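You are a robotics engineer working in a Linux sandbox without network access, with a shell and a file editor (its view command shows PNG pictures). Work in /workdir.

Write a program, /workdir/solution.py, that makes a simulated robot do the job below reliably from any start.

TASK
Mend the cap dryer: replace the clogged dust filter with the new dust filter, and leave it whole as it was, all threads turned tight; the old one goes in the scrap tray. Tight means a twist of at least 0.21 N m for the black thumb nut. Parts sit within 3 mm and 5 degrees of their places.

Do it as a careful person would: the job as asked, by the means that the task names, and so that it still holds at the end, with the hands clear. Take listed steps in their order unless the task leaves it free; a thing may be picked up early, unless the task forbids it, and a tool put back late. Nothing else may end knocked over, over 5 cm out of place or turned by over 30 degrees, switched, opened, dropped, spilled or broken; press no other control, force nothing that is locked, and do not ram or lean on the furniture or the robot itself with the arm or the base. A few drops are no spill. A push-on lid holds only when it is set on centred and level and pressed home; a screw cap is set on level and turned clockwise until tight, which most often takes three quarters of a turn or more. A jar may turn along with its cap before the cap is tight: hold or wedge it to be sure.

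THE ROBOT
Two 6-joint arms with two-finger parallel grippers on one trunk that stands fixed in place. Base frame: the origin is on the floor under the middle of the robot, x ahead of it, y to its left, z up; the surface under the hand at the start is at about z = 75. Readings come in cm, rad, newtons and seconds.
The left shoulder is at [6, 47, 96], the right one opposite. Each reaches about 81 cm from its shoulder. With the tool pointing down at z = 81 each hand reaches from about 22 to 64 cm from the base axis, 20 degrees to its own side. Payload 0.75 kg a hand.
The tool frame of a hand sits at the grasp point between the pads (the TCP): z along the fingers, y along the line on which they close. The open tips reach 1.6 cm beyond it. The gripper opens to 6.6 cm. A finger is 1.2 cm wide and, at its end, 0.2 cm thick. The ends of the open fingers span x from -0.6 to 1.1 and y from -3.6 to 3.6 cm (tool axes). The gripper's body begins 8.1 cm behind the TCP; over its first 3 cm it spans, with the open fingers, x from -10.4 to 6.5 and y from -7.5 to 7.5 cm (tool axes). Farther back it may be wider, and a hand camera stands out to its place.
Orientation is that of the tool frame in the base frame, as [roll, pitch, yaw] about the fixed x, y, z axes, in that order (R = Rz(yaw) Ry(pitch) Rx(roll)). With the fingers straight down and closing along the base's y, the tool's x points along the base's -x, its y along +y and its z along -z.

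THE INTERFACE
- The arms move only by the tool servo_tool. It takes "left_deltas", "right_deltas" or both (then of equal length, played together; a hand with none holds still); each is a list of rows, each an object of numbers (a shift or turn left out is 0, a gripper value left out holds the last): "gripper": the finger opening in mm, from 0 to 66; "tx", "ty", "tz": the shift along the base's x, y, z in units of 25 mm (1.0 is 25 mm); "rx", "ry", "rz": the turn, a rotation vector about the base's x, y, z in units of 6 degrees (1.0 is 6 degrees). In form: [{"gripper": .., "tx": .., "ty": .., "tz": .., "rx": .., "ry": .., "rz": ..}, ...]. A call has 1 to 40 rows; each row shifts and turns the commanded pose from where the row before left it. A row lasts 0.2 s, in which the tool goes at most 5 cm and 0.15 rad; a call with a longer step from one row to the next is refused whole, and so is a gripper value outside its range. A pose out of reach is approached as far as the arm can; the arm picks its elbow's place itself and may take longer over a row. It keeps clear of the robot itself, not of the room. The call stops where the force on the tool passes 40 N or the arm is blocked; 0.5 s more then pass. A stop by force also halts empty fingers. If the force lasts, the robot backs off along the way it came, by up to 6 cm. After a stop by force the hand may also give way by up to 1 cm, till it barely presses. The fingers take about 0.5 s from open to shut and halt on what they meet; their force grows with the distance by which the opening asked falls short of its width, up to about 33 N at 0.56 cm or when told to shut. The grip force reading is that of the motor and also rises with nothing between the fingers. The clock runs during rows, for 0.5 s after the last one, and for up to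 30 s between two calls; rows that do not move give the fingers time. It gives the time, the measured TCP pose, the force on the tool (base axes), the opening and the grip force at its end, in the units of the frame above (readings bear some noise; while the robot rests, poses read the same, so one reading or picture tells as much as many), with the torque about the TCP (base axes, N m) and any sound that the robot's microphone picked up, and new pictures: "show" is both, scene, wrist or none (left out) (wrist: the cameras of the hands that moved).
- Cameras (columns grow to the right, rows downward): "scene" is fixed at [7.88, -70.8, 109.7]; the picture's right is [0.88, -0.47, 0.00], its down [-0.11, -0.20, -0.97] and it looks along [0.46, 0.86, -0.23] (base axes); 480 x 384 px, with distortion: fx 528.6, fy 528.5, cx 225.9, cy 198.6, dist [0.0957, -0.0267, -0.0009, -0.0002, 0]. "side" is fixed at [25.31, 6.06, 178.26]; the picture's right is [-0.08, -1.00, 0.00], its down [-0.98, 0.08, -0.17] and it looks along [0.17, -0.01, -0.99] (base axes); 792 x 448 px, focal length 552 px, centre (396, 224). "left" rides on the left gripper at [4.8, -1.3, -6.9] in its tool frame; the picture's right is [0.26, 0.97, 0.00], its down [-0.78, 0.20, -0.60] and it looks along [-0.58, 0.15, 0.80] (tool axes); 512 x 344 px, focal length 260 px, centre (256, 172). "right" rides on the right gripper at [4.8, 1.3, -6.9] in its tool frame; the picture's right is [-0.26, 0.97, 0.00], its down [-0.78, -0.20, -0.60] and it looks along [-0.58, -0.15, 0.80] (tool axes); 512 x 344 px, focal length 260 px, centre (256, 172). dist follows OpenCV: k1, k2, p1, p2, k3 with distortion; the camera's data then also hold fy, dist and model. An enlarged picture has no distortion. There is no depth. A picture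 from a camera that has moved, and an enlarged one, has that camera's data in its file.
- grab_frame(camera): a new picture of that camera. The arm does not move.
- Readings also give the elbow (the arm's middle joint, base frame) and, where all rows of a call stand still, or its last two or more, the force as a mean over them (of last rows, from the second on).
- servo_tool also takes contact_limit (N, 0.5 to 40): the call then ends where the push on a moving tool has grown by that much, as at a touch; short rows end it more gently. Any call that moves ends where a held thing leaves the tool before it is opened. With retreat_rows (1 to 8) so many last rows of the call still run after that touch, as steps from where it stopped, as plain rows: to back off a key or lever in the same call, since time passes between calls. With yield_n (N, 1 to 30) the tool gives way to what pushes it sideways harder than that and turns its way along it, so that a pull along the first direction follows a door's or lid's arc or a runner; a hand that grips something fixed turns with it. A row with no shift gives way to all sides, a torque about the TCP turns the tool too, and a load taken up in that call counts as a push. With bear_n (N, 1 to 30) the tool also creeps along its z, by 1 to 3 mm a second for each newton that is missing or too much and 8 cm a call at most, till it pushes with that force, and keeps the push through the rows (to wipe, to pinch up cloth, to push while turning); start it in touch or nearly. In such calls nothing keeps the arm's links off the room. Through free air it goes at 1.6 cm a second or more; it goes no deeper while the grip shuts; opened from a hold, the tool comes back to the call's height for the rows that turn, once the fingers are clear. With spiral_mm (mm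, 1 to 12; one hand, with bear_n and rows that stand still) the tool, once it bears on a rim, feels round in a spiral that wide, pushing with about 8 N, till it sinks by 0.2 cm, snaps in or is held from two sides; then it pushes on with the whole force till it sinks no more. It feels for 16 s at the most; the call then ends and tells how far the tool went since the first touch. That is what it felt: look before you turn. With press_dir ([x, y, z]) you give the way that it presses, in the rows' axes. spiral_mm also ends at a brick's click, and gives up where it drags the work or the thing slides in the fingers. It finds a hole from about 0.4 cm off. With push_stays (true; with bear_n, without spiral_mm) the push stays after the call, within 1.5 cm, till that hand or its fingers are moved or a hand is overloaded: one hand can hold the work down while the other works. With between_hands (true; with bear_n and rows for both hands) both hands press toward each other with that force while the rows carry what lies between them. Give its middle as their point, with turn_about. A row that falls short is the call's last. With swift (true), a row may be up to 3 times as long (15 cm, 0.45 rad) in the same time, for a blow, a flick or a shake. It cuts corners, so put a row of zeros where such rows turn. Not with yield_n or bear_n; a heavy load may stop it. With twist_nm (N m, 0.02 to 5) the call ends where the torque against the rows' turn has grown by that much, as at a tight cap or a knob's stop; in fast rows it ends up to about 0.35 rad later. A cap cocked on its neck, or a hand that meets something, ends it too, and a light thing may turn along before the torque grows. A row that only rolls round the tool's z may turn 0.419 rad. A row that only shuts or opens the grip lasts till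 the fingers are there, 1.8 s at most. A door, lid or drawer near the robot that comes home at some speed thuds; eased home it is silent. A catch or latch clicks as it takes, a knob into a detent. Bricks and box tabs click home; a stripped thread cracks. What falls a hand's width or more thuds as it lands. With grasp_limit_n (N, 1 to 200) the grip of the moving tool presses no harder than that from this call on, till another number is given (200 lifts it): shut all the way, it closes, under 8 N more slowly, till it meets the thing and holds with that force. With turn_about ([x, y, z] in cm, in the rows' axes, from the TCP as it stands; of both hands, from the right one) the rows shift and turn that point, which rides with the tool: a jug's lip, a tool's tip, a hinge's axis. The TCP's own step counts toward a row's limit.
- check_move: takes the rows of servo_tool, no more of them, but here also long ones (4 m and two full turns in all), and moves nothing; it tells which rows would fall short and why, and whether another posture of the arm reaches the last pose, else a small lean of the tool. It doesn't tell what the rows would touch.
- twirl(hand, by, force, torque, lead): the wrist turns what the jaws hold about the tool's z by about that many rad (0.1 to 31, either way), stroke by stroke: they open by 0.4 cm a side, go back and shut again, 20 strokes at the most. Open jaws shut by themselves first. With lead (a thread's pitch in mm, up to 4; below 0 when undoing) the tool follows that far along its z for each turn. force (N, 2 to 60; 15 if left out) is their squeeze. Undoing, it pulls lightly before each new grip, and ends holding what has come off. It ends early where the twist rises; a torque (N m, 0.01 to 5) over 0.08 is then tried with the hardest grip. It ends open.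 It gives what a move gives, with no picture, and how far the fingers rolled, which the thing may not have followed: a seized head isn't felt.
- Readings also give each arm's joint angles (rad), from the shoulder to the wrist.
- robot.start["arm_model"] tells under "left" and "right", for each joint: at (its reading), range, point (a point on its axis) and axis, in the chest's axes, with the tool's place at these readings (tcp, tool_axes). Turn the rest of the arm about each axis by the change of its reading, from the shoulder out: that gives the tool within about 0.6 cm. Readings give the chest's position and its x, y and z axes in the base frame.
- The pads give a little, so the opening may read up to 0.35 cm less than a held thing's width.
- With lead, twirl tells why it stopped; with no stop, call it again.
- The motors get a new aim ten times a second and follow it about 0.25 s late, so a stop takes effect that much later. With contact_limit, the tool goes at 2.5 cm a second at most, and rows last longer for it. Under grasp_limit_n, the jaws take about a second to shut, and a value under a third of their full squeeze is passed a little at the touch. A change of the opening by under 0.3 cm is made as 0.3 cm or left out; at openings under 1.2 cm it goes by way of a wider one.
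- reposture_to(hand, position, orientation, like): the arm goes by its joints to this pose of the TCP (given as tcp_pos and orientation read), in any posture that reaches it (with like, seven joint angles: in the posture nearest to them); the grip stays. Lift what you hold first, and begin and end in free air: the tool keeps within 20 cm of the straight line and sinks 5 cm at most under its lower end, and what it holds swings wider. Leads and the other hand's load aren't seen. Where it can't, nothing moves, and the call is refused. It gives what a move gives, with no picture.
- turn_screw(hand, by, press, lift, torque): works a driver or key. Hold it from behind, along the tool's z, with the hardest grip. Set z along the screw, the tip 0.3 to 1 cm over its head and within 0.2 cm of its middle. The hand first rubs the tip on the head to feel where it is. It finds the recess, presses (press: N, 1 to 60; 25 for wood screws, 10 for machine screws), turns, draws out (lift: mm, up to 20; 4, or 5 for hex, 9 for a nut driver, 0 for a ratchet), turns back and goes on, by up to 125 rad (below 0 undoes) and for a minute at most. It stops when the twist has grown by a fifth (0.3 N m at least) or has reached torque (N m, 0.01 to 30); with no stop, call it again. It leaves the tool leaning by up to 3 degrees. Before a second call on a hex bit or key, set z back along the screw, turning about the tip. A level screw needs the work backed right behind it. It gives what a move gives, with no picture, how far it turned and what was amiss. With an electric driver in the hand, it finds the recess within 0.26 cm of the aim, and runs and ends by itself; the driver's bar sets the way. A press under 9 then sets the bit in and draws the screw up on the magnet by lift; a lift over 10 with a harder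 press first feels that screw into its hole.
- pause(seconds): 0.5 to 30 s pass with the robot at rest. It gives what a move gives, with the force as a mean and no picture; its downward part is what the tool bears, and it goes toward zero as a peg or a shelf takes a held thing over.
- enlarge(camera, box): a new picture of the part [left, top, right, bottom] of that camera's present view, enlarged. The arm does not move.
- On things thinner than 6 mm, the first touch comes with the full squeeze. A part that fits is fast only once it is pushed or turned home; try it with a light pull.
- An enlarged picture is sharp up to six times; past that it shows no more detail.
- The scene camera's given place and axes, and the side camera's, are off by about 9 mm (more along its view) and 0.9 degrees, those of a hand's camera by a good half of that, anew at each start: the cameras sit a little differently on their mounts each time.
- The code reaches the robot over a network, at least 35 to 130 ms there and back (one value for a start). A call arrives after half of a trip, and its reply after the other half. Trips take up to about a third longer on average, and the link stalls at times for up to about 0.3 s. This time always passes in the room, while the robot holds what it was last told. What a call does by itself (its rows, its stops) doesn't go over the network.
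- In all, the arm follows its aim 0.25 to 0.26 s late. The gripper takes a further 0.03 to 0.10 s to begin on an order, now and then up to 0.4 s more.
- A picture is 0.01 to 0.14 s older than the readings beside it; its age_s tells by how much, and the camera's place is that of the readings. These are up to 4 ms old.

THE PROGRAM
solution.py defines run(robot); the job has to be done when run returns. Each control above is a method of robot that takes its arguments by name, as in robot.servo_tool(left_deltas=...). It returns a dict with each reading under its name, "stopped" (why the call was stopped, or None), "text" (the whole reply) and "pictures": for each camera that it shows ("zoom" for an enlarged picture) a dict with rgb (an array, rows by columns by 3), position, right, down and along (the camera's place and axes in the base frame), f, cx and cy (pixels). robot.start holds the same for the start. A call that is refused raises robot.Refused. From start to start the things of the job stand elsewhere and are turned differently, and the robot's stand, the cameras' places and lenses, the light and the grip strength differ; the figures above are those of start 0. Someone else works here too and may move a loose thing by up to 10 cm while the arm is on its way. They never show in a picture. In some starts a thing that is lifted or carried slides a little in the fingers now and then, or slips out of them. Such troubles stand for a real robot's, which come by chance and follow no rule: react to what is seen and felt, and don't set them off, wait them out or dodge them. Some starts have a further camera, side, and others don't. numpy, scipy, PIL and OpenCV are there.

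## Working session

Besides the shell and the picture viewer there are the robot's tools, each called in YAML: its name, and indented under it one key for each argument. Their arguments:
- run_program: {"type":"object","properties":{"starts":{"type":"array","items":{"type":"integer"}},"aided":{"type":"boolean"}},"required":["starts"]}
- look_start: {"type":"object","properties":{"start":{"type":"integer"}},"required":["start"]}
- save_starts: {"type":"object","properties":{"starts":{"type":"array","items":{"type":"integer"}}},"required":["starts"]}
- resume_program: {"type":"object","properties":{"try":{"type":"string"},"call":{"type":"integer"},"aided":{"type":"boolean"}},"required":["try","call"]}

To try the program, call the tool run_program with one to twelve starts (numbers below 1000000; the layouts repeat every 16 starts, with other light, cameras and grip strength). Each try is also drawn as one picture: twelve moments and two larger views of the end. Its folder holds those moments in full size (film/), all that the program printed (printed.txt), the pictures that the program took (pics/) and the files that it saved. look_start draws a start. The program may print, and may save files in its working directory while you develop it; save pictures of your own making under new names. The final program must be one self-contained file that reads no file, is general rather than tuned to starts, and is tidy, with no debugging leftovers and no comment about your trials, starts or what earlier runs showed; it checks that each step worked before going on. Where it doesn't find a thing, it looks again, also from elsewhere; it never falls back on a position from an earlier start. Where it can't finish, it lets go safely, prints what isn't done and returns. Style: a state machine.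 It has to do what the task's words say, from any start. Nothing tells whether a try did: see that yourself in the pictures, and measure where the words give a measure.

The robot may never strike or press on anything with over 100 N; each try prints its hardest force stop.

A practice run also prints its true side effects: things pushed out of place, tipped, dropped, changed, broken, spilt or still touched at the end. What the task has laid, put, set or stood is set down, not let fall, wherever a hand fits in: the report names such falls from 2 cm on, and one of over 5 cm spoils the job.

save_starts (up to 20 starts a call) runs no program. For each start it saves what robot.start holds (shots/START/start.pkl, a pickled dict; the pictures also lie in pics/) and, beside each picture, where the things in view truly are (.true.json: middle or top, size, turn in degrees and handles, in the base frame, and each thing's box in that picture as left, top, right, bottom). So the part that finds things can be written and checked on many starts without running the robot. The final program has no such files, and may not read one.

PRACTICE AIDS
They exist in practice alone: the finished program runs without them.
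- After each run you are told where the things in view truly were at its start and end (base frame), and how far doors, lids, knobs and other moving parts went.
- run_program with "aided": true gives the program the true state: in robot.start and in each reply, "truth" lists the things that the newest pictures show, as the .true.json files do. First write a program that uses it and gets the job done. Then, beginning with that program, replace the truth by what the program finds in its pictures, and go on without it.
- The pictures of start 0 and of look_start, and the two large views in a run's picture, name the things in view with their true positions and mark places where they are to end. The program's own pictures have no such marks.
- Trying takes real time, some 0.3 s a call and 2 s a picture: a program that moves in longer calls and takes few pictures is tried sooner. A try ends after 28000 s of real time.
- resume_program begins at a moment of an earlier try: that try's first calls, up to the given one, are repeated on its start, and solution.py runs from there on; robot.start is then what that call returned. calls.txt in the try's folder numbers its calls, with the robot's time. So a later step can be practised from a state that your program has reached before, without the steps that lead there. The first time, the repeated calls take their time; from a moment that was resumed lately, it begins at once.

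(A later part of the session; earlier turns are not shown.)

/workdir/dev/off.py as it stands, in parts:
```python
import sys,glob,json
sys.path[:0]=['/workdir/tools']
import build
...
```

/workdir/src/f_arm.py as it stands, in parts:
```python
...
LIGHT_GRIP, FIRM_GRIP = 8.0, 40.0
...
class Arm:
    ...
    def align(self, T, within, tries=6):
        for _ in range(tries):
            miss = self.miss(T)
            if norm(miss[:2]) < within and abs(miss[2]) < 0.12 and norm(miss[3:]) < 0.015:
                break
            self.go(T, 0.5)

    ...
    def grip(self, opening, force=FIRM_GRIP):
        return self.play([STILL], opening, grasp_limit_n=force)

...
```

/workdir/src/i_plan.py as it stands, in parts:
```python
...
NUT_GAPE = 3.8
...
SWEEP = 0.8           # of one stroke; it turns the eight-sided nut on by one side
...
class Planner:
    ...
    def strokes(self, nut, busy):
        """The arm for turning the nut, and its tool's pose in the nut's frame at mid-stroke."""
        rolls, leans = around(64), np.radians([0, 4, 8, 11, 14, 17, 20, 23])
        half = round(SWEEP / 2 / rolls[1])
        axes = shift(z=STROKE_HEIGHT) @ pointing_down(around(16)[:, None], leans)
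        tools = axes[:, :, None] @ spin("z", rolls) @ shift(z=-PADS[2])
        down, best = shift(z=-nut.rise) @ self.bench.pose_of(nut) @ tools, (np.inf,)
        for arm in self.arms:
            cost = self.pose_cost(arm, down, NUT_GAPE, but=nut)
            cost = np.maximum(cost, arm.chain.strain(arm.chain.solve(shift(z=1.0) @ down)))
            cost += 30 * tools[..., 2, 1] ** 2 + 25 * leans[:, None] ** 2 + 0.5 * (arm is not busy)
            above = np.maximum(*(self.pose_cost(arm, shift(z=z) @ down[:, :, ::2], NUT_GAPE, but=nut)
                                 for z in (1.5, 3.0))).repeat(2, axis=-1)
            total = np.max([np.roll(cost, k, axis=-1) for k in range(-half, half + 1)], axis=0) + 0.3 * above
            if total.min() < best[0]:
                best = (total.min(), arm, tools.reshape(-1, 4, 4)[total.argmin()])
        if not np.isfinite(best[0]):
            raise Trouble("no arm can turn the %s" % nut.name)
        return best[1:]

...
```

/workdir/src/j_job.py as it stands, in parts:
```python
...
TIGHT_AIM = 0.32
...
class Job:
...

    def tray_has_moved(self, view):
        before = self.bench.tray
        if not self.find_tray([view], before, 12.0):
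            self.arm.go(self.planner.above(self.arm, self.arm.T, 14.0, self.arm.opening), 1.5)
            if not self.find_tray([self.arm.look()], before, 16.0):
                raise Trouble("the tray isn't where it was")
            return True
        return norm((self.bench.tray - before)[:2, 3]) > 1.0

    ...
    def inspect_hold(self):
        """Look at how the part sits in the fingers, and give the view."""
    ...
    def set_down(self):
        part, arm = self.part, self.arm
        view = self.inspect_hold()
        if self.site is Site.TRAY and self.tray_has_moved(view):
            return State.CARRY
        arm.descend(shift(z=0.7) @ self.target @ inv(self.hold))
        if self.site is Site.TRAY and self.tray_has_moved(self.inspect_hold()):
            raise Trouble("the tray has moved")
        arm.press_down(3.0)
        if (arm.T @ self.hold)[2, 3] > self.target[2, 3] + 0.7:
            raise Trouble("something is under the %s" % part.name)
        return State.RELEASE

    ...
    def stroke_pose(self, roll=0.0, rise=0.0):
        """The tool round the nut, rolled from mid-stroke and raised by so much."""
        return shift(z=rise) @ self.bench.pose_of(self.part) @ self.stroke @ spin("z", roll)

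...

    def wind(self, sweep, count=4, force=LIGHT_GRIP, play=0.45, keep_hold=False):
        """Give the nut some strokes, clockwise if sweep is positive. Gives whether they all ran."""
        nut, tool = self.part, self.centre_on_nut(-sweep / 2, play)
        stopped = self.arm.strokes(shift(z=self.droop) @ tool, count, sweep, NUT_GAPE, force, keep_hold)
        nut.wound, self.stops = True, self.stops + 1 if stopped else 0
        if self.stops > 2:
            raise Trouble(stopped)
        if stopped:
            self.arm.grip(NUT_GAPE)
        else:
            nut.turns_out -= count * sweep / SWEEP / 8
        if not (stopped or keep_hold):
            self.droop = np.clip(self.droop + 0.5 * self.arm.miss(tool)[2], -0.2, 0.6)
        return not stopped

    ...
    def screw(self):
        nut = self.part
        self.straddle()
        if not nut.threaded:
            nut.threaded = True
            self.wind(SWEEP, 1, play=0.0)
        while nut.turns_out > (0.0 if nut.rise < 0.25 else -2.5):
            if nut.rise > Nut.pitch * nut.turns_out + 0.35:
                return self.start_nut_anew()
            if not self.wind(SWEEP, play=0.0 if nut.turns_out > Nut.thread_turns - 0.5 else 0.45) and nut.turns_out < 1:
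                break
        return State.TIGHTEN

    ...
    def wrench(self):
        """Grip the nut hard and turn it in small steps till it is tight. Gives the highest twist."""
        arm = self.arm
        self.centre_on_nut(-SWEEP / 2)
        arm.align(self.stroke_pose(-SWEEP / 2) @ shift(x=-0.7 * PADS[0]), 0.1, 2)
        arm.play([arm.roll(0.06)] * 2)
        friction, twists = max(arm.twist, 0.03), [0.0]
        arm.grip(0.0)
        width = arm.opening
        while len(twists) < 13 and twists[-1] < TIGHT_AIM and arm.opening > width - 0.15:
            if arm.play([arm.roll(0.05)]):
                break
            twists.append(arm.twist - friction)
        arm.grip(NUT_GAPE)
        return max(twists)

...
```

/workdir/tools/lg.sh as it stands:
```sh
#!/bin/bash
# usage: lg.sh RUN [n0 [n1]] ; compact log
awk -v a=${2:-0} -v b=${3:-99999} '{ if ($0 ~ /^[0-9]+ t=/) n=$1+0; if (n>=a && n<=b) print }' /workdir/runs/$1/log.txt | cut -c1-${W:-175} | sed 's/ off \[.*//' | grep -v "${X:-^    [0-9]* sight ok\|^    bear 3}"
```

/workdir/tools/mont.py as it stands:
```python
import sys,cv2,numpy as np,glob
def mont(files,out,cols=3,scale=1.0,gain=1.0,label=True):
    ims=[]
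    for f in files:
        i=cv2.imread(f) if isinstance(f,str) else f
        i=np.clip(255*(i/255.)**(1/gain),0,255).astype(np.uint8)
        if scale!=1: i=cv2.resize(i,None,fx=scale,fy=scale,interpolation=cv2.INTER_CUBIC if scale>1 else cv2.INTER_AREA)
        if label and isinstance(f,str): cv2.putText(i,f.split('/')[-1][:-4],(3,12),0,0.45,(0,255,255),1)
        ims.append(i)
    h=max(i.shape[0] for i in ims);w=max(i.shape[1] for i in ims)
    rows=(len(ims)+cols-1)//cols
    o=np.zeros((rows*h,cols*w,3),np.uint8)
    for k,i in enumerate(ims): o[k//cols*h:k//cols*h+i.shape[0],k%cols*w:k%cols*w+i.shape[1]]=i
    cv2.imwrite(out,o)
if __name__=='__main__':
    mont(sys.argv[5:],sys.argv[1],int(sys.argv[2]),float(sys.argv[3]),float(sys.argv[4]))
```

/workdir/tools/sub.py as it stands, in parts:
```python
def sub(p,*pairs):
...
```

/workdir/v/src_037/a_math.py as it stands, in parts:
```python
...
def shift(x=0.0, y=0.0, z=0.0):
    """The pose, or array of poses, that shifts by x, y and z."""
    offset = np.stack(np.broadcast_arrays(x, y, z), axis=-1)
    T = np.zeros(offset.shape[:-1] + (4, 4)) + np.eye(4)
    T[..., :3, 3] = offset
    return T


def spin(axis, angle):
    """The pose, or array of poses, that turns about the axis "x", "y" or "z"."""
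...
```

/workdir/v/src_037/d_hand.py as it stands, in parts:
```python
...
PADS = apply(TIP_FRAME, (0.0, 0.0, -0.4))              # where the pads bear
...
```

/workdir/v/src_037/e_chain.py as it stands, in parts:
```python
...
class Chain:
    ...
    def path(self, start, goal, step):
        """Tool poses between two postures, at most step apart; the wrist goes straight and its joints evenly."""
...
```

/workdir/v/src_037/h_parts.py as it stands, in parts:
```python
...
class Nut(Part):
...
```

```bash
cd /workdir && W=200 X='^    bear ' tools/lg.sh 038_start27 192 275 | grep -v "sight ok\|genexpr"; W=200 X='^    bear ' tools/lg.sh 038_start27 528 575;  awk '$1>=544 && $1<=572' runs/038_start27/rows.txt | cut -c1-215; rm -f v/m.png; python3 tools/mont.py v/m.png 3 0.66 1.0 $(for n in $(seq 548 574); do ls runs/038_start27/o0$n.jpg 2>/dev/null; done)
```

```text
192 t=418 real=393 CHOOSE first thumb nut [([55.0, 22.7, 82.5], -115.0, 0), ([33.4, 14.4, 76.5], -78.0, 0), ([51.5, 15.3, 81.5], -115.0, 0)]
192 t=418 real=393 CHOOSE second thumb nut [([55.0, 22.7, 82.5], -115.0, 0), ([33.4, 14.4, 76.5], -78.0, 0), ([51.5, 15.3, 81.5], -115.0, 0)]
192 t=418 real=393 UNSCREW second thumb nut 
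    strokes left lean 8
    wind [-0.4  3.  40.   0. ]  out 0.19 rise 0.00 nut-axis [ 0.01 -0.13  0.09] [-0.04  0.06 -0.15] droop 0.23 t 462 [54.9, 22.8, 82.5] -52.0 
    wind [-0.8]  out 0.69 rise 0.01 nut-axis [-0.16 -0.14  0.07] [-0.12 -0.01  0.04] droop 0.02 t 477 [55.0, 22.8, 82.6] 124.0 
    wind [-0.8]  out 1.19 rise 0.06 nut-axis [-0.09  0.07 -0.35] [-0.09 -0.06 -0.02] droop -0.04 t 492 [55.2, 22.7, 82.6] -73.0 
    wind [-0.8]  out 1.69 rise 0.09 nut-axis [-0.17 -0.12 -0.08] [-0.17 -0.12 -0.08] droop -0.09 t 508 [55.0, 23.0, 82.7] 96.0 
    wind [-0.8]  out 2.19 rise 0.12 nut-axis [-0.51  0.04 -0.08] [-0.23 -0.02  0.11] droop 0.19 t 524 [54.8, 23.1, 82.7] -83.0 
    wind [-0.8]  out 2.69 rise 0.19 nut-axis [-0.22 -0.05  0.63] [-0.39  0.23 -0.08] droop 0.09 t 541 [54.4, 23.5, 82.8] 104.0 
    wind [-0.8]  out 3.19 rise 0.22 nut-axis [-1.28  0.29 -0.15] [-0.35  0.34 -0.04] droop -0.06 t 562 [54.0, 23.7, 82.8] -26.0 
    wind [-0.8]  out 3.69 rise 0.23 nut-axis [-1.24  0.3  -0.24] [-0.34  0.38  0.01] droop -0.10 t 579 [54.2, 23.8, 82.9] 151.0 
    wind [-0.8]  out 4.19 rise 0.29 nut-axis [-0.58  0.3  -0.  ] [-0.58  0.3  -0.  ] droop -0.17 t 596 [53.7, 24.2, 82.9] 29.0 
    ! call 255 stopped in row 30 (left hand): the held thing left the tool; the commanded pose is now the measured one []
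    wind [-0.8]  out 4.19 rise 0.32 nut-axis [-1.35  0.29 -0.09] [-0.39  0.19 -0.06] droop -0.17 t 616 [53.4, 24.6, 83.0] -165.0 STOPPED
    wind [-0.8]  out 4.69 rise 0.40 nut-axis [-0.48  0.25 -0.08] [-0.48  0.25 -0.08] droop -0.05 t 638 [53.4, 24.7, 83.0] 18.0 
    wind [-0.8]  out 5.19 rise 0.45 nut-axis [-0.51  0.33  0.29] [-0.37  0.22 -0.01] droop -0.14 t 656 [53.5, 24.9, 83.1] -165.0 
    wind [-0.8]  out 5.69 rise 0.48 nut-axis [-0.68  0.1  -0.13] [-0.23  0.17  0.15] droop -0.09 t 674 [53.7, 24.9, 83.1] 17.0 
275 t=674 real=654 DRAW_OFF second thumb nut 
    wind [-0.8  1. ] {'play': 0.3, 'keep_hold': True} out 5.81 rise 0.52 nut-axis [-0.41  0.05  0.15] [-0.41  0.05  0.15] droop -0.09 t 680 [53.7, 24.9, 83.2] 63.0 
    282 hangs False rise 0.98 ['0.75/54 d=0.13', '0.70/52 d=0.12', '0.62/48 d=0.11'] Fz -6.4
    285 hangs False rise 2.55 ['0.63/51 d=-0.21', '0.36/32 d=0.53', '0.42/22 d=2.34'] Fz -6.4
    289 inspect_hold 0.76/51 [0.04 0.13 0.28] [1.5 2.3 0.1] at [53.16 25.22 85.59] tilt 2.4 0.3s
528 t=1104 real=1027 APPROACH clogged dust filter right -> TRAY lean 10
    531 find_loose 0.98/168 [ 0.22 -0.25  0.2 ] [0.1 0.1 0. ] at [34.21 -5.68 76.  ] tilt 0.1 0.7s
    534 find_loose 0.98/182 [ 0.   -0.01  0.2 ] [-0.   0.2  0. ] at [34.21 -5.7  76.  ] tilt 0.2 0.7s
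534 t=1112 real=1033 GRASP clogged dust filter 
    538 find_loose 0.96/228 [ 0.01 -0.    0.23] [ 0.   0.1 -0. ] at [34.22 -5.7  76.03] tilt 0.1 0.5s
542 t=1120 real=1037 LIFT clogged dust filter 
    546 inspect_hold 0.95/194 [-0.    0.05 -0.02] [ 0.  0. -0.] at [34.23 -5.66 78.64] tilt 0.3 0.5s
546 t=1124 real=1040 CARRY clogged dust filter 
548 t=1130 real=1045 SET_DOWN clogged dust filter 
    550 inspect_hold 0.94/194 [-0.01 -0.01  0.01] [-0.1  0.1  0. ] at [ 54.52 -14.9   81.24] tilt 0.6 0.5s
550 t=1131 real=1047 CARRY clogged dust filter 
551 t=1133 real=1049 SET_DOWN clogged dust filter 
    553 inspect_hold 0.96/197 [-0.  0.  0.] [ 0.  0. -0.] at [ 54.46 -16.26  81.15] tilt 0.5 0.4s
    557 inspect_hold 0.97/198 [ 0.01  0.   -0.  ] [ 0.1 -0.3  0. ] at [ 54.45 -16.54  76.7 ] tilt 0.1 0.4s
557 t=1139 real=1055 RECOVER clogged dust filter !!!!!! the tray has moved
    560 inspect_hold 0.98/200 [-0.01 -0.    0.  ] [-0.   0.1 -0. ] at [ 54.21 -16.66  77.62] tilt 0.8 0.4s
560 t=1142 real=1058 CARRY clogged dust filter 
562 t=1145 real=1061 SET_DOWN clogged dust filter 
    564 inspect_hold 0.95/195 [-0.  0. -0.] [-0.   0.2  0. ] at [ 55.81 -15.77  81.36] tilt 0.5 0.5s
    568 inspect_hold 0.98/200 [ 0.01 -0.    0.  ] [ 0.  -0.3  0. ] at [ 55.61 -16.    76.58] tilt 0.5 0.4s
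    pressed [ 0.2   0.11 -0.07] [ 0.3 -0.5 -0. ] part in dryer [-30.77 -13.51   0.7 ] F [-12.9  -7.    6.5] 3.0s
569 t=1154 real=1069 RELEASE clogged dust filter 
    574 find_loose 0.97/212 [-0.02  0.05 -0.  ] [0.3 0.1 0. ] at [ 55.82 -15.83  76.51] tilt 0.2 0.9s
574 t=1158 real=1074 CHOOSE clogged dust filter [([55.8, -16.0, 77.4], -129.0, 0), ([51.3, 17.0, 81.5], -107.0, 0)]
574 t=1158 real=1074 CHOOSE new dust filter [([38.1, 21.3, 77.0], -91.0, 0), ([51.3, 17.0, 81.5], -107.0, 0)]
574 t=1158 real=1074 PLAN new dust filter 
575 t=1165 real=1078 APPROACH new dust filter left -> DRYER lean 5
    578 find_loose 0.98/183 [0.75 0.06 0.07] [0.  0.2 0. ] at [37.62 21.57 75.87] tilt 0.2 0.8s
    581 find_loose 0.97/187 [-0.02 -0.01  0.1 ] [0.1 0.3 0. ] at [37.6  21.56 75.9 ] tilt 0.3 0.8s
544 1122.8 r 4 [ 0.02  0.06  1.94  0.22 -0.15 -0.01]   | [34.33, -5.77, 81.51] F [-0.8, 0.1, -6.9] M [0.16, -0.16, 0.01] w 2.01 q [1.005, 0.606, 0.0, 1.529, -0.122, 0.876, 0.506] 
545 1123.8 r 1 [0. 0. 0. 0. 0. 0.]   | [34.37, -5.75, 81.59] F [-0.3, 0.6, -7.0] M [0.16, -0.2, 0.08] w 2.01 q [1.005, 0.606, 0.0, 1.527, -0.122, 0.878, 0.506] 
547 1126.9 r 2 [ 0.13  0.18  2.88  0.46 -0.24 -0.11]   | [34.52, -5.53, 84.34] F [-0.1, 0.3, -6.8] M [0.15, -0.13, 0.02] w 2.01 q [1.005, 0.564, 0.0, 1.497, -0.117, 0.944, 0.499] 
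548 1129.9 r 12 [ 20.06 -10.    -1.63  -1.21   1.5    4.67]   | [54.52, -15.17, 84.12] F [-13.3, -8.6, -0.2] M [0.03, -0.2, 0.0] w 2.01 q [0.581, 0.82, 0.0, 1.03, -0.002, 1.131, -0.066] 
549 1130.7 r 1 [0. 0. 0. 0. 0. 0.]   | [54.55, -15.15, 84.1] F [-13.0, -8.9, 0.5] M [0.06, -0.24, 0.02] w 2.01 q [0.581, 0.822, 0.0, 1.028, -0.002, 1.133, -0.066] 
551 1133.2 r 1 [ 0.08 -1.4   1.21  0.11 -1.64  0.2 ]   | [54.51, -16.44, 84.07] F [15.8, 10.0, -1.9] M [-0.02, 0.22, -0.04] w 2.01 q [0.562, 0.791, 0.0, 1.087, -0.002, 1.101, -0.093] 
552 1134.1 r 1 [0. 0. 0. 0. 0. 0.]   | [54.49, -16.5, 84.02] F [15.2, 10.9, -3.3] M [-0.05, 0.21, -0.02] w 2.01 q [0.562, 0.791, 0.0, 1.091, -0.002, 1.1, -0.093] 
554 1136.4 r 5 [-0.39 -0.2  -3.66 -0.99  1.17 -0.01]   | [54.46, -16.65, 82.04] F [2.0, 1.2, 3.2] M [-0.13, 0.2, 0.04] w 2.01 q [0.562, 0.808, 0.0, 1.126, -0.007, 1.04, -0.091] 
555 1138.0 r 5 [-0.08  0.01 -2.28 -0.38  0.25 -0.18]   | [54.48, -16.7, 79.7] F [-4.9, -3.6, 1.4] M [0.13, -0.08, 0.02] w 2.01 q [0.562, 0.85, 0.0, 1.127, -0.01, 1.005, -0.087] 
556 1138.8 r 1 [0. 0. 0. 0. 0. 0.]   | [54.45, -16.74, 79.56] F [-4.7, -4.2, 1.8] M [0.16, -0.05, -0.03] w 2.01 q [0.562, 0.853, 0.0, 1.127, -0.01, 1.007, -0.087] 
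558 1140.8 r 3 [ 0.46  0.18  3.07  0.82 -1.2  -0.09]   | [54.23, -16.86, 80.44] F [0.8, 0.9, -5.9] M [0.09, -0.13, -0.01] w 2.01 q [0.562, 0.838, 0.0, 1.124, -0.01, 1.037, -0.087] 
559 1141.6 r 1 [0. 0. 0. 0. 0. 0.]   | [54.25, -16.85, 80.48] F [2.6, 0.6, -5.5] M [0.13, -0.08, 0.0] w 2.01 q [0.562, 0.838, 0.0, 1.124, -0.01, 1.037, -0.087] 
561 1144.4 r 2 [-0.04 -0.02  3.66 -0.03 -0.1  -0.07]   | [54.4, -16.74, 84.36] F [1.2, 0.2, -6.0] M [0.13, -0.12, 0.0] w 2.01 q [0.562, 0.791, 0.0, 1.077, -0.01, 1.131, -0.087] 
562 1145.2 r 1 [ 1.28  0.44 -1.8  -0.29  0.65 -0.23]   | [55.72, -16.02, 84.18] F [-13.4, -8.4, -0.1] M [0.04, -0.21, 0.02] w 2.01 q [0.56, 0.838, 0.0, 0.997, -0.01, 1.141, -0.087] 
563 1146.0 r 1 [0. 0. 0. 0. 0. 0.]   | [55.8, -16.02, 84.22] F [-13.2, -8.5, 0.1] M [0.05, -0.19, 0.0] w 2.01 q [0.56, 0.84, 0.0, 0.993, -0.01, 1.141, -0.087] 
565 1148.4 r 5 [-0.03 -0.04 -2.43 -0.18  0.17  0.04]   | [55.97, -15.97, 82.15] F [1.9, 1.5, 3.2] M [-0.03, 0.23, -0.03] w 1.98 q [0.559, 0.871, 0.0, 1.002, -0.012, 1.098, -0.087] 
566 1150.0 r 5 [-0.12 -0.12 -2.4  -0.27  0.47  0.01]   | [55.62, -16.2, 79.44] F [-7.8, -6.0, 1.9] M [-0.1, 0.18, -0.03] w 1.98 q [0.559, 0.911, 0.0, 1.016, -0.012, 1.066, -0.087] 
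567 1150.8 r 1 [0. 0. 0. 0. 0. 0.]   | [55.62, -16.2, 79.43] F [-8.5, -5.5, 2.9] M [-0.1, 0.19, -0.02] w 1.98 q [0.559, 0.911, 0.0, 1.016, -0.012, 1.066, -0.087] 
569 1153.8 r 8 [0. 0. 0. 0. 0. 0.]  {'bear_n': 3.0, 'press_dir': [0, 0, -1]} | [55.82, -16.09, 79.36] F [-12.9, -7.0, 6.5] M [0.07, 0.05, 0.0] w 1.98 q [0.559, 0.915, 0.0, 1.014, -0.012, 1.056, -0.087] 
570 1154.8 r 1 [0. 0. 0. 0. 0. 0.] 36.800000000000004 {'grasp_limit_n': 40.0} | [55.87, -16.02, 79.14] F [-3.0, -2.0, 3.1] M [-0.08, -0.04, 0.02] w 3.69 q [0.559, 0.915, 0.0, 1.021, -0.012, 1.042, -0.087] 
571 1156.0 r 3 [ 0.2   0.15  2.33  0.48 -0.75 -0.05]   | [55.39, -16.35, 79.19] F [1.0, 0.2, -5.9] M [0.17, -0.14, -0.04] w 3.69 q [0.559, 0.915, 0.0, 1.018, -0.012, 1.077, -0.079] 
572 1157.1 r 2 [-0.01 -0.04  2.01  0.04  0.02 -0.22]   | [55.53, -16.27, 81.24] F [1.0, 0.6, -6.2] M [0.19, -0.15, -0.03] w 3.69 q [0.559, 0.89, 0.0, 0.991, -0.012, 1.126, -0.079] 
```

View /workdir/v/m.png

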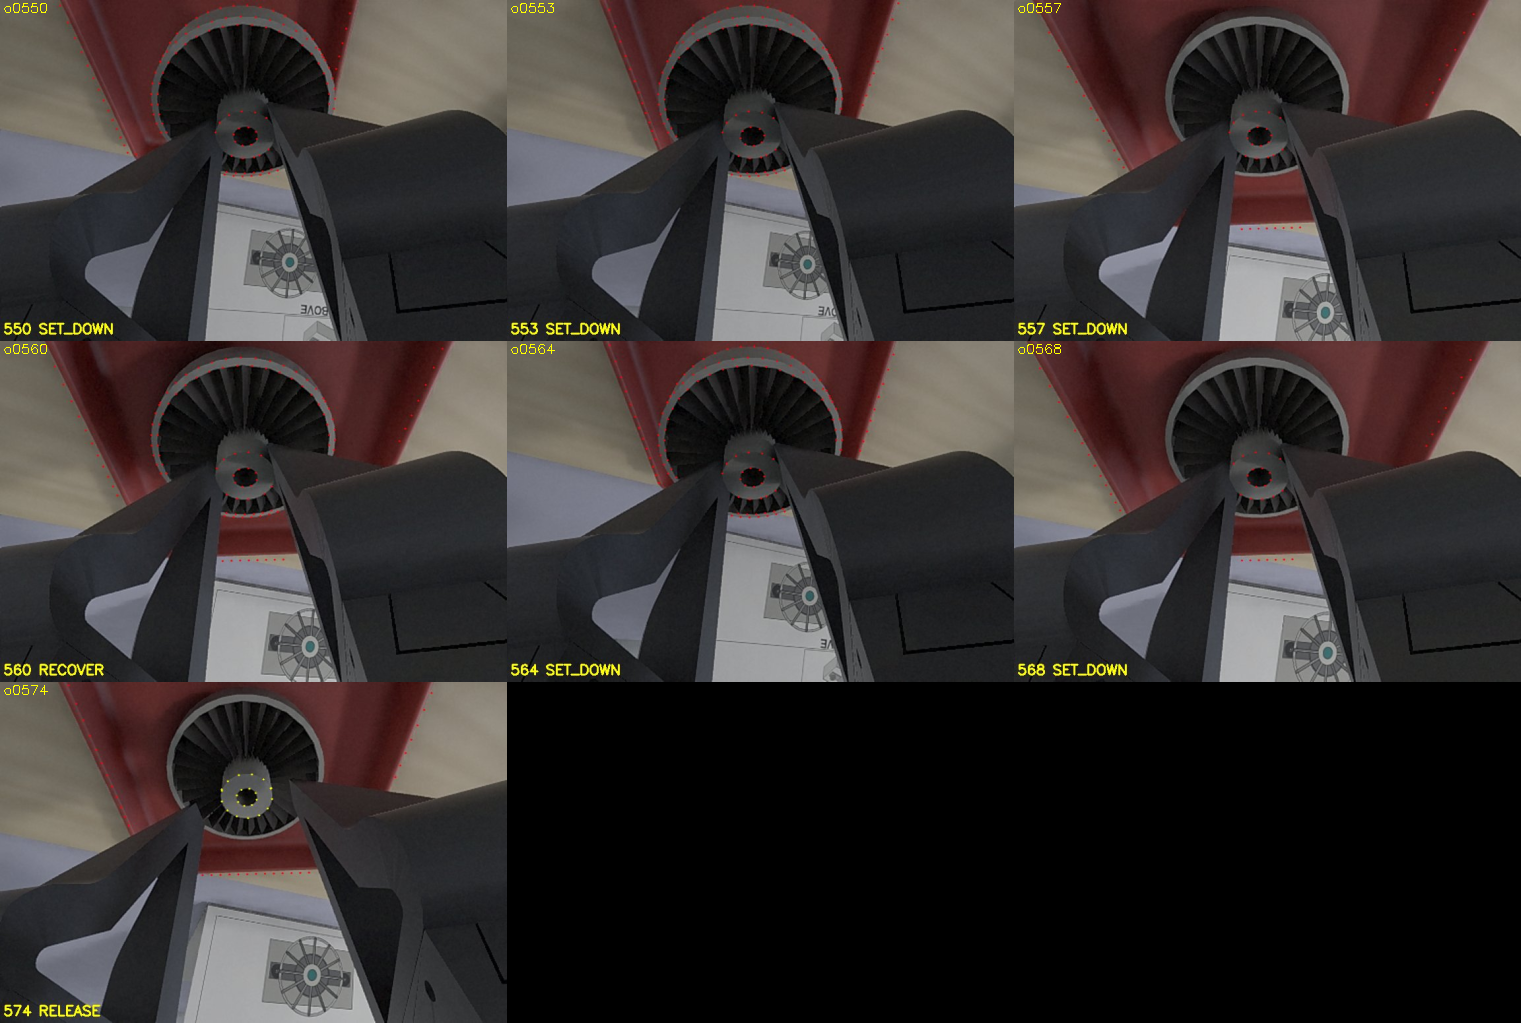

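```bash
cd /workdir && cp -r src v/src_038 && cat > /tmp/e1.py <<'EOF'
import sys; sys.path.insert(0,'/workdir/tools')
from sub import sub
sub('src/i_plan.py',
 ('''spin("z", rolls) @ shift(z=-PADS[2])''','''spin("z", rolls) @ shift(-0.6 * PADS[0], 0.0, -PADS[2])'''))
sub('src/j_job.py',
 ("def tray_has_moved(self, view):","def tray_has_moved(self, view, distance):"),
 ("before)[:2, 3]) > 1.0","before)[:2, 3]) > distance"),
 ("self.tray_has_moved(view):\n            return","self.tray_has_moved(view, 1.0):\n            return"),
 ("self.tray_has_moved(self.inspect_hold()):","self.tray_has_moved(self.inspect_hold(), 1.7):"),
 ("force=LIGHT_GRIP, play=0.45,","force=LIGHT_GRIP, play=0.4,"),
 ("- 0.5 else 0.45)","- 0.5 else 0.4)"),
 ('''            self.arm.grip(NUT_GAPE)
        else:
            nut.turns_out -= count * sweep / SWEEP / 8
''','''            self.arm.grip(NUT_GAPE)
        if sweep < 0 or not stopped:   # in doubt the nut counts as looser
            nut.turns_out -= count * sweep / SWEEP / 8
'''),
 ('''        arm.align(self.stroke_pose(-SWEEP / 2) @ shift(x=-0.7 * PADS[0]), 0.1, 2)
''',''),
 ('''        width = arm.opening
        while len(twists) < 13 and twists[-1] < TIGHT_AIM and arm.opening > width - 0.15:''',
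  '''        while len(twists) < 14 and twists[-1] < TIGHT_AIM and arm.opening > Nut.width - 0.15:'''),
)
EOF
python3 /tmp/e1.py && python3 tools/build.py dev/harness.py "STOP=lambda j: j.troubles>10"; grep -h "w 2\.[0-9]* " runs/038_start*/rows.txt runs/035_start16/rows.txt | grep "l 1 \[ *-*0\. *-*0\. *-*0\. .* -2\.[78]" | sed 's/.* w \([0-9.]*\) .*/\1/' | sort | uniq -c
```

```text
2196 lines
      4 2.55
      1 2.57
      2 2.58
      6 2.61
      2 2.62
      4 2.65
      2 2.66
      5 2.68
      7 2.69
      7 2.7
      1 2.71
      6 2.73
      7 2.77
```

run_program:
  starts: [34,54,74,93]
  aided: true

```text
start 34: the program ran to its end; ended at 2003 s after 1024 calls; force stops 0; side effects: none; picture: runs/039_start34/film.png
truly, at the start (base frame, cm): dryer base middle [48.3, 7.7, 81.5], turned -88.0 degrees; dust filter middle [34.9, 30.7, 77.0], turned 142.0 degrees; air hood middle [48.3, 7.7, 88.0], turned -88.0 degrees; dome cage middle [48.3, 7.7, 93.1], turned -88.0 degrees; black thumb nut middle [48.0, 15.9, 82.5], turned -88.0 degrees; black thumb nut middle [48.6, -0.5, 82.5], turned -88.0 degrees; dryer scrap top [51.2, -14.7, 76.2], turned -91.0 degrees; scrap tray middle [51.2, -14.7, 77.0], turned -91.0 degrees; cap dryer board middle [41.5, 9.9, 75.4], turned -91.0 degrees; cap brush middle [50.9, -32.8, 76.6], turned -62.0 degrees
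truly, at the end (base frame, cm): dryer base middle [46.0, 5.0, 81.5], turned -101.0 degrees; dust filter middle [46.1, 5.0, 82.5], turned -141.0 degrees; air hood middle [46.1, 5.0, 88.0], turned -101.0 degrees; dome cage middle [46.1, 5.1, 93.1], turned -101.0 degrees; black thumb nut middle [47.6, 13.0, 82.5], turned 74.0 degrees; black thumb nut middle [44.5, -3.1, 82.5], turned -22.0 degrees; clogged dust filter middle [51.6, -14.8, 77.4], turned 165.0 degrees; dryer scrap top [51.7, -14.5, 76.2], turned -91.0 degrees; lint roller roll middle [52.2, -50.7, 77.6], turned to 0.0 degrees (shut 0.0, open 360.0); cap brush middle [50.9, -32.8, 76.6], turned -62.0 degrees; box lid middle [56.3, 60.8, 85.0], turned -88.0 degrees; lint roller middle [51.5, -55.8, 77.6], turned 82.0 degrees; baseball cap middle [59.4, 60.4, 82.4], its own corners [[46.5, 68.4, 78.8], [46.5, 54.1, 77.7], [67.3, 53.0, 81.0], [67.0, 66.6, 83.2]], 71% lying open
truly, parts that move: lint roller roll turns from 0 (shut) to 360 (open) degrees: 0 at the start, 0 to 0 on the way, 0 at the end; spray bottle trigger turns from 0 (shut) to 20 (open) degrees: -0 at the start, -0 to -0 on the way, -0 at the end
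    wrench () 0.40626859571987717
    wrench () 0.36999474959244105
1023 t=1994 real=1932 FINISH  
The new dust filter is in, the dryer is whole with both nuts tight, and the old filter is in the tray.

start 54: the program ran to its end; ended at 2061 s after 1018 calls; force stops 0; side effects: none; picture: runs/039_start54/film.png
truly, at the start (base frame, cm): dryer base middle [49.4, 9.4, 81.5], turned -95.0 degrees; dust filter middle [42.6, 28.6, 77.0], turned 171.0 degrees; air hood middle [49.4, 9.4, 88.0], turned -95.0 degrees; dome cage middle [49.4, 9.4, 93.1], turned -95.0 degrees; black thumb nut middle [50.0, 17.5, 82.5], turned -95.0 degrees; black thumb nut middle [48.7, 1.2, 82.5], turned -95.0 degrees; dryer scrap top [50.9, -20.0, 76.2], turned -91.0 degrees; cap dryer board middle [41.4, 4.7, 75.4], turned -91.0 degrees; scrap tray middle [50.9, -20.0, 77.0], turned -91.0 degrees
truly, at the end (base frame, cm): dryer base middle [46.9, 6.3, 81.5], turned -98.0 degrees; dust filter middle [46.9, 6.3, 82.5], turned -107.0 degrees; air hood middle [46.8, 6.3, 88.0], turned -98.0 degrees; dome cage middle [46.7, 6.4, 93.1], turned -98.0 degrees; black thumb nut middle [48.0, 14.4, 82.5], turned -96.0 degrees; black thumb nut middle [45.8, -1.8, 82.5], turned 53.0 degrees; clogged dust filter middle [50.8, -20.9, 77.4], turned 163.0 degrees; dryer scrap top [50.6, -20.6, 76.2], turned -92.0 degrees; box lid middle [56.3, 50.8, 85.0], turned -88.0 degrees; baseball cap middle [59.4, 50.5, 82.4], its own corners [[46.5, 58.4, 78.8], [46.5, 44.1, 77.7], [67.3, 43.0, 81.0], [67.0, 56.6, 83.2]], 71% lying open; cap brush middle [50.9, -42.8, 76.6], turned -62.0 degrees; baseball cap middle [57.2, 51.4, 79.9], its own corners [[42.3, 58.0, 76.5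], [43.3, 43.0, 76.3], [64.3, 43.8, 76.5], [70.0, 60.7, 81.2]], 68% lying open; baseball cap middle [56.9, 51.4, 79.6], its own corners [[43.3, 58.6, 75.6], [43.9, 43.2, 75.6], [64.7, 45.3, 76.4], [64.8, 58.9, 76.6]], 70% lying open; storage box middle [56.3, 50.8, 80.0], turned -88.0 degrees
truly, parts that move: lint roller roll turns from 0 (shut) to 360 (open) degrees: 0 at the start, 0 to 0 on the way, 0 at the end
153 t=366 real=389 RECOVER first thumb nut !!!!!! stopped in row 3 (right hand): the held thing left the tool; the commanded pose is now the measured one
192 t=431 real=465 RECOVER first thumb nut !!!!!! stopped in row 1 (right hand): the held thing left the tool; the commanded pose is now the measured one
    wrench () 0.4093891262350239
    wrench () 0.37570656655418255
1017 t=2051 real=1964 FINISH  
The new dust filter is in, the dryer is whole with both nuts tight, and the old filter is in the tray.

start 74: the program ran to its end; ended at 2276 s after 1091 calls; force stops 0; side effects: none; picture: runs/039_start74/film.png
truly, at the start (base frame, cm): dryer base middle [43.3, 1.7, 81.5], turned -44.0 degrees; dust filter middle [37.1, 26.8, 77.0], turned -113.0 degrees; air hood middle [43.3, 1.7, 88.0], turned -44.0 degrees; dome cage middle [43.3, 1.7, 93.1], turned -44.0 degrees; black thumb nut middle [37.3, 7.4, 82.5], turned -44.0 degrees; black thumb nut middle [49.2, -3.9, 82.5], turned -44.0 degrees; dryer scrap top [54.2, -18.9, 76.2], turned -91.0 degrees; scrap tray middle [54.2, -18.9, 77.0], turned -91.0 degrees; cap dryer board middle [44.5, 5.7, 75.4], turned -91.0 degrees; cap brush middle [55.9, -37.8, 76.6], turned -62.0 degrees
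truly, at the end (base frame, cm): dryer base middle [40.4, -0.4, 81.5], turned -56.0 degrees; dust filter middle [40.5, -0.4, 82.5], turned 13.0 degrees; air hood middle [40.6, -0.4, 88.0], turned -56.0 degrees; dome cage middle [40.5, -0.4, 93.1], turned -55.0 degrees; black thumb nut middle [35.9, 6.4, 82.5], turned 168.0 degrees; black thumb nut middle [45.0, -7.2, 82.5], turned -118.0 degrees; clogged dust filter middle [54.1, -18.5, 77.4], turned -77.0 degrees; dryer scrap top [54.0, -18.6, 76.2], turned -90.0 degrees; box lid middle [61.3, 55.8, 85.0], turned -88.0 degrees
truly, parts that move: lint roller roll turns from 0 (shut) to 360 (open) degrees: 0 at the start, 0 to 0 on the way, 0 at the end
146 t=378 real=378 RECOVER first thumb nut !!!!!! the fingers missed the first thumb nut
660 t=1305 real=1271 RECOVER air hood !!!!!! the air hood isn't where it was
748 t=1478 real=1425 RECOVER second thumb nut !!!!!! the second thumb nut doesn't find its seat
    wrench () 0.30171951409389575
    wrench () 0.36010865235779843
1090 t=2266 real=2099 FINISH  
The new dust filter is in, the dryer is whole with both nuts tight, and the old filter is in the tray.

start 93: the program ran to its end; ended at 1833 s after 845 calls; force stops 0; side effects: none; picture: runs/039_start93/film.png
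truly, at the start (base frame, cm): dryer base middle [42.2, 27.9, 81.5], turned -61.0 degrees; dust filter middle [27.1, 30.6, 77.0], turned -89.0 degrees; air hood middle [42.2, 27.9, 88.0], turned -61.0 degrees; dome cage middle [42.2, 27.9, 93.1], turned -61.0 degrees; black thumb nut middle [38.2, 35.0, 82.5], turned -61.0 degrees; black thumb nut middle [46.2, 20.7, 82.5], turned -61.0 degrees; dryer scrap top [45.0, -6.3, 76.2], turned -20.0 degrees; box lid middle [51.3, 60.8, 85.0], turned -88.0 degrees; baseball cap middle [54.4, 60.4, 82.4], its own corners [[41.5, 68.4, 78.8], [41.5, 54.1, 77.7], [62.3, 53.0, 81.0], [62.0, 66.6, 83.2]], 71% lying open; baseball cap middle [52.2, 61.4, 79.9], its own corners [[37.3, 68.0, 76.5], [38.3, 53.0, 76.3], [59.3, 53.8, 76.5], [65.0, 70.7, 81.2]], 68% lying open; baseball cap middle [51.9, 61.4, 79.6], its own corners [[38.3, 68.6, 75.6], [38.9, 53.2, 75.6], [59.7, 55.3, 76.4], [59.8, 68.9, 76.6]], 70% lying open; storage box middle [51.3, 60.8, 80.0], turned -88.0 degrees; cap dryer board middle [37.4, 10.7, 75.4], turned -89.0 degrees; scrap tray middle [45.0, -6.3, 77.0], turned -20.0 degrees
truly, at the end (base frame, cm): dryer base middle [39.4, 29.8, 81.5], turned -68.0 degrees; dust filter middle [39.5, 29.8, 82.5], turned 19.0 degrees; air hood middle [39.6, 29.7, 88.0], turned -68.0 degrees; dome cage middle [39.6, 29.7, 93.1], turned -68.0 degrees; black thumb nut middle [36.4, 37.4, 82.5], turned -141.0 degrees; black thumb nut middle [42.5, 22.2, 82.5], turned 13.0 degrees; clogged dust filter middle [45.9, -6.2, 77.4], turned 14.0 degrees; dryer scrap top [44.9, -6.0, 76.2], turned -20.0 degrees; box lid middle [51.3, 60.8, 85.0], turned -88.0 degrees; lint roller roll middle [47.2, -50.7, 77.6], turned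 to 0.0 degrees (shut 0.0, open 360.0); cap brush middle [45.9, -32.8, 76.6], turned -62.0 degrees; lint roller middle [46.5, -55.8, 77.6], turned 82.0 degrees; baseball cap middle [54.4, 60.4, 82.4], its own corners [[41.5, 68.4, 78.8], [41.5, 54.1, 77.7], [62.3, 53.0, 81.0], [62.0, 66.6, 83.2]], 71% lying open; baseball cap middle [52.2, 61.4, 79.9], its own corners [[37.3, 68.0, 76.5], [38.3, 53.0, 76.3], [59.3, 53.8, 76.5], [65.0, 70.7, 81.2]], 68% lying open; baseball cap middle [51.9, 61.4, 79.6], its own corners [[38.3, 68.6, 75.6], [38.9, 53.2, 75.6], [59.7, 55.3, 76.4], [59.8, 68.9, 76.6]], 70% lying open; storage box middle [51.3, 60.8, 80.0], turned -88.0 degrees
truly, parts that move: lint roller roll turns from 0 (shut) to 360 (open) degrees: 0 at the start, 0 to 0 on the way, 0 at the end
    wrench () 0.3349088650996851
    wrench () 0.3400995648863163
844 t=1829 real=1679 FINISH  
The new dust filter is in, the dryer is whole with both nuts tight, and the old filter is in the tray.
```

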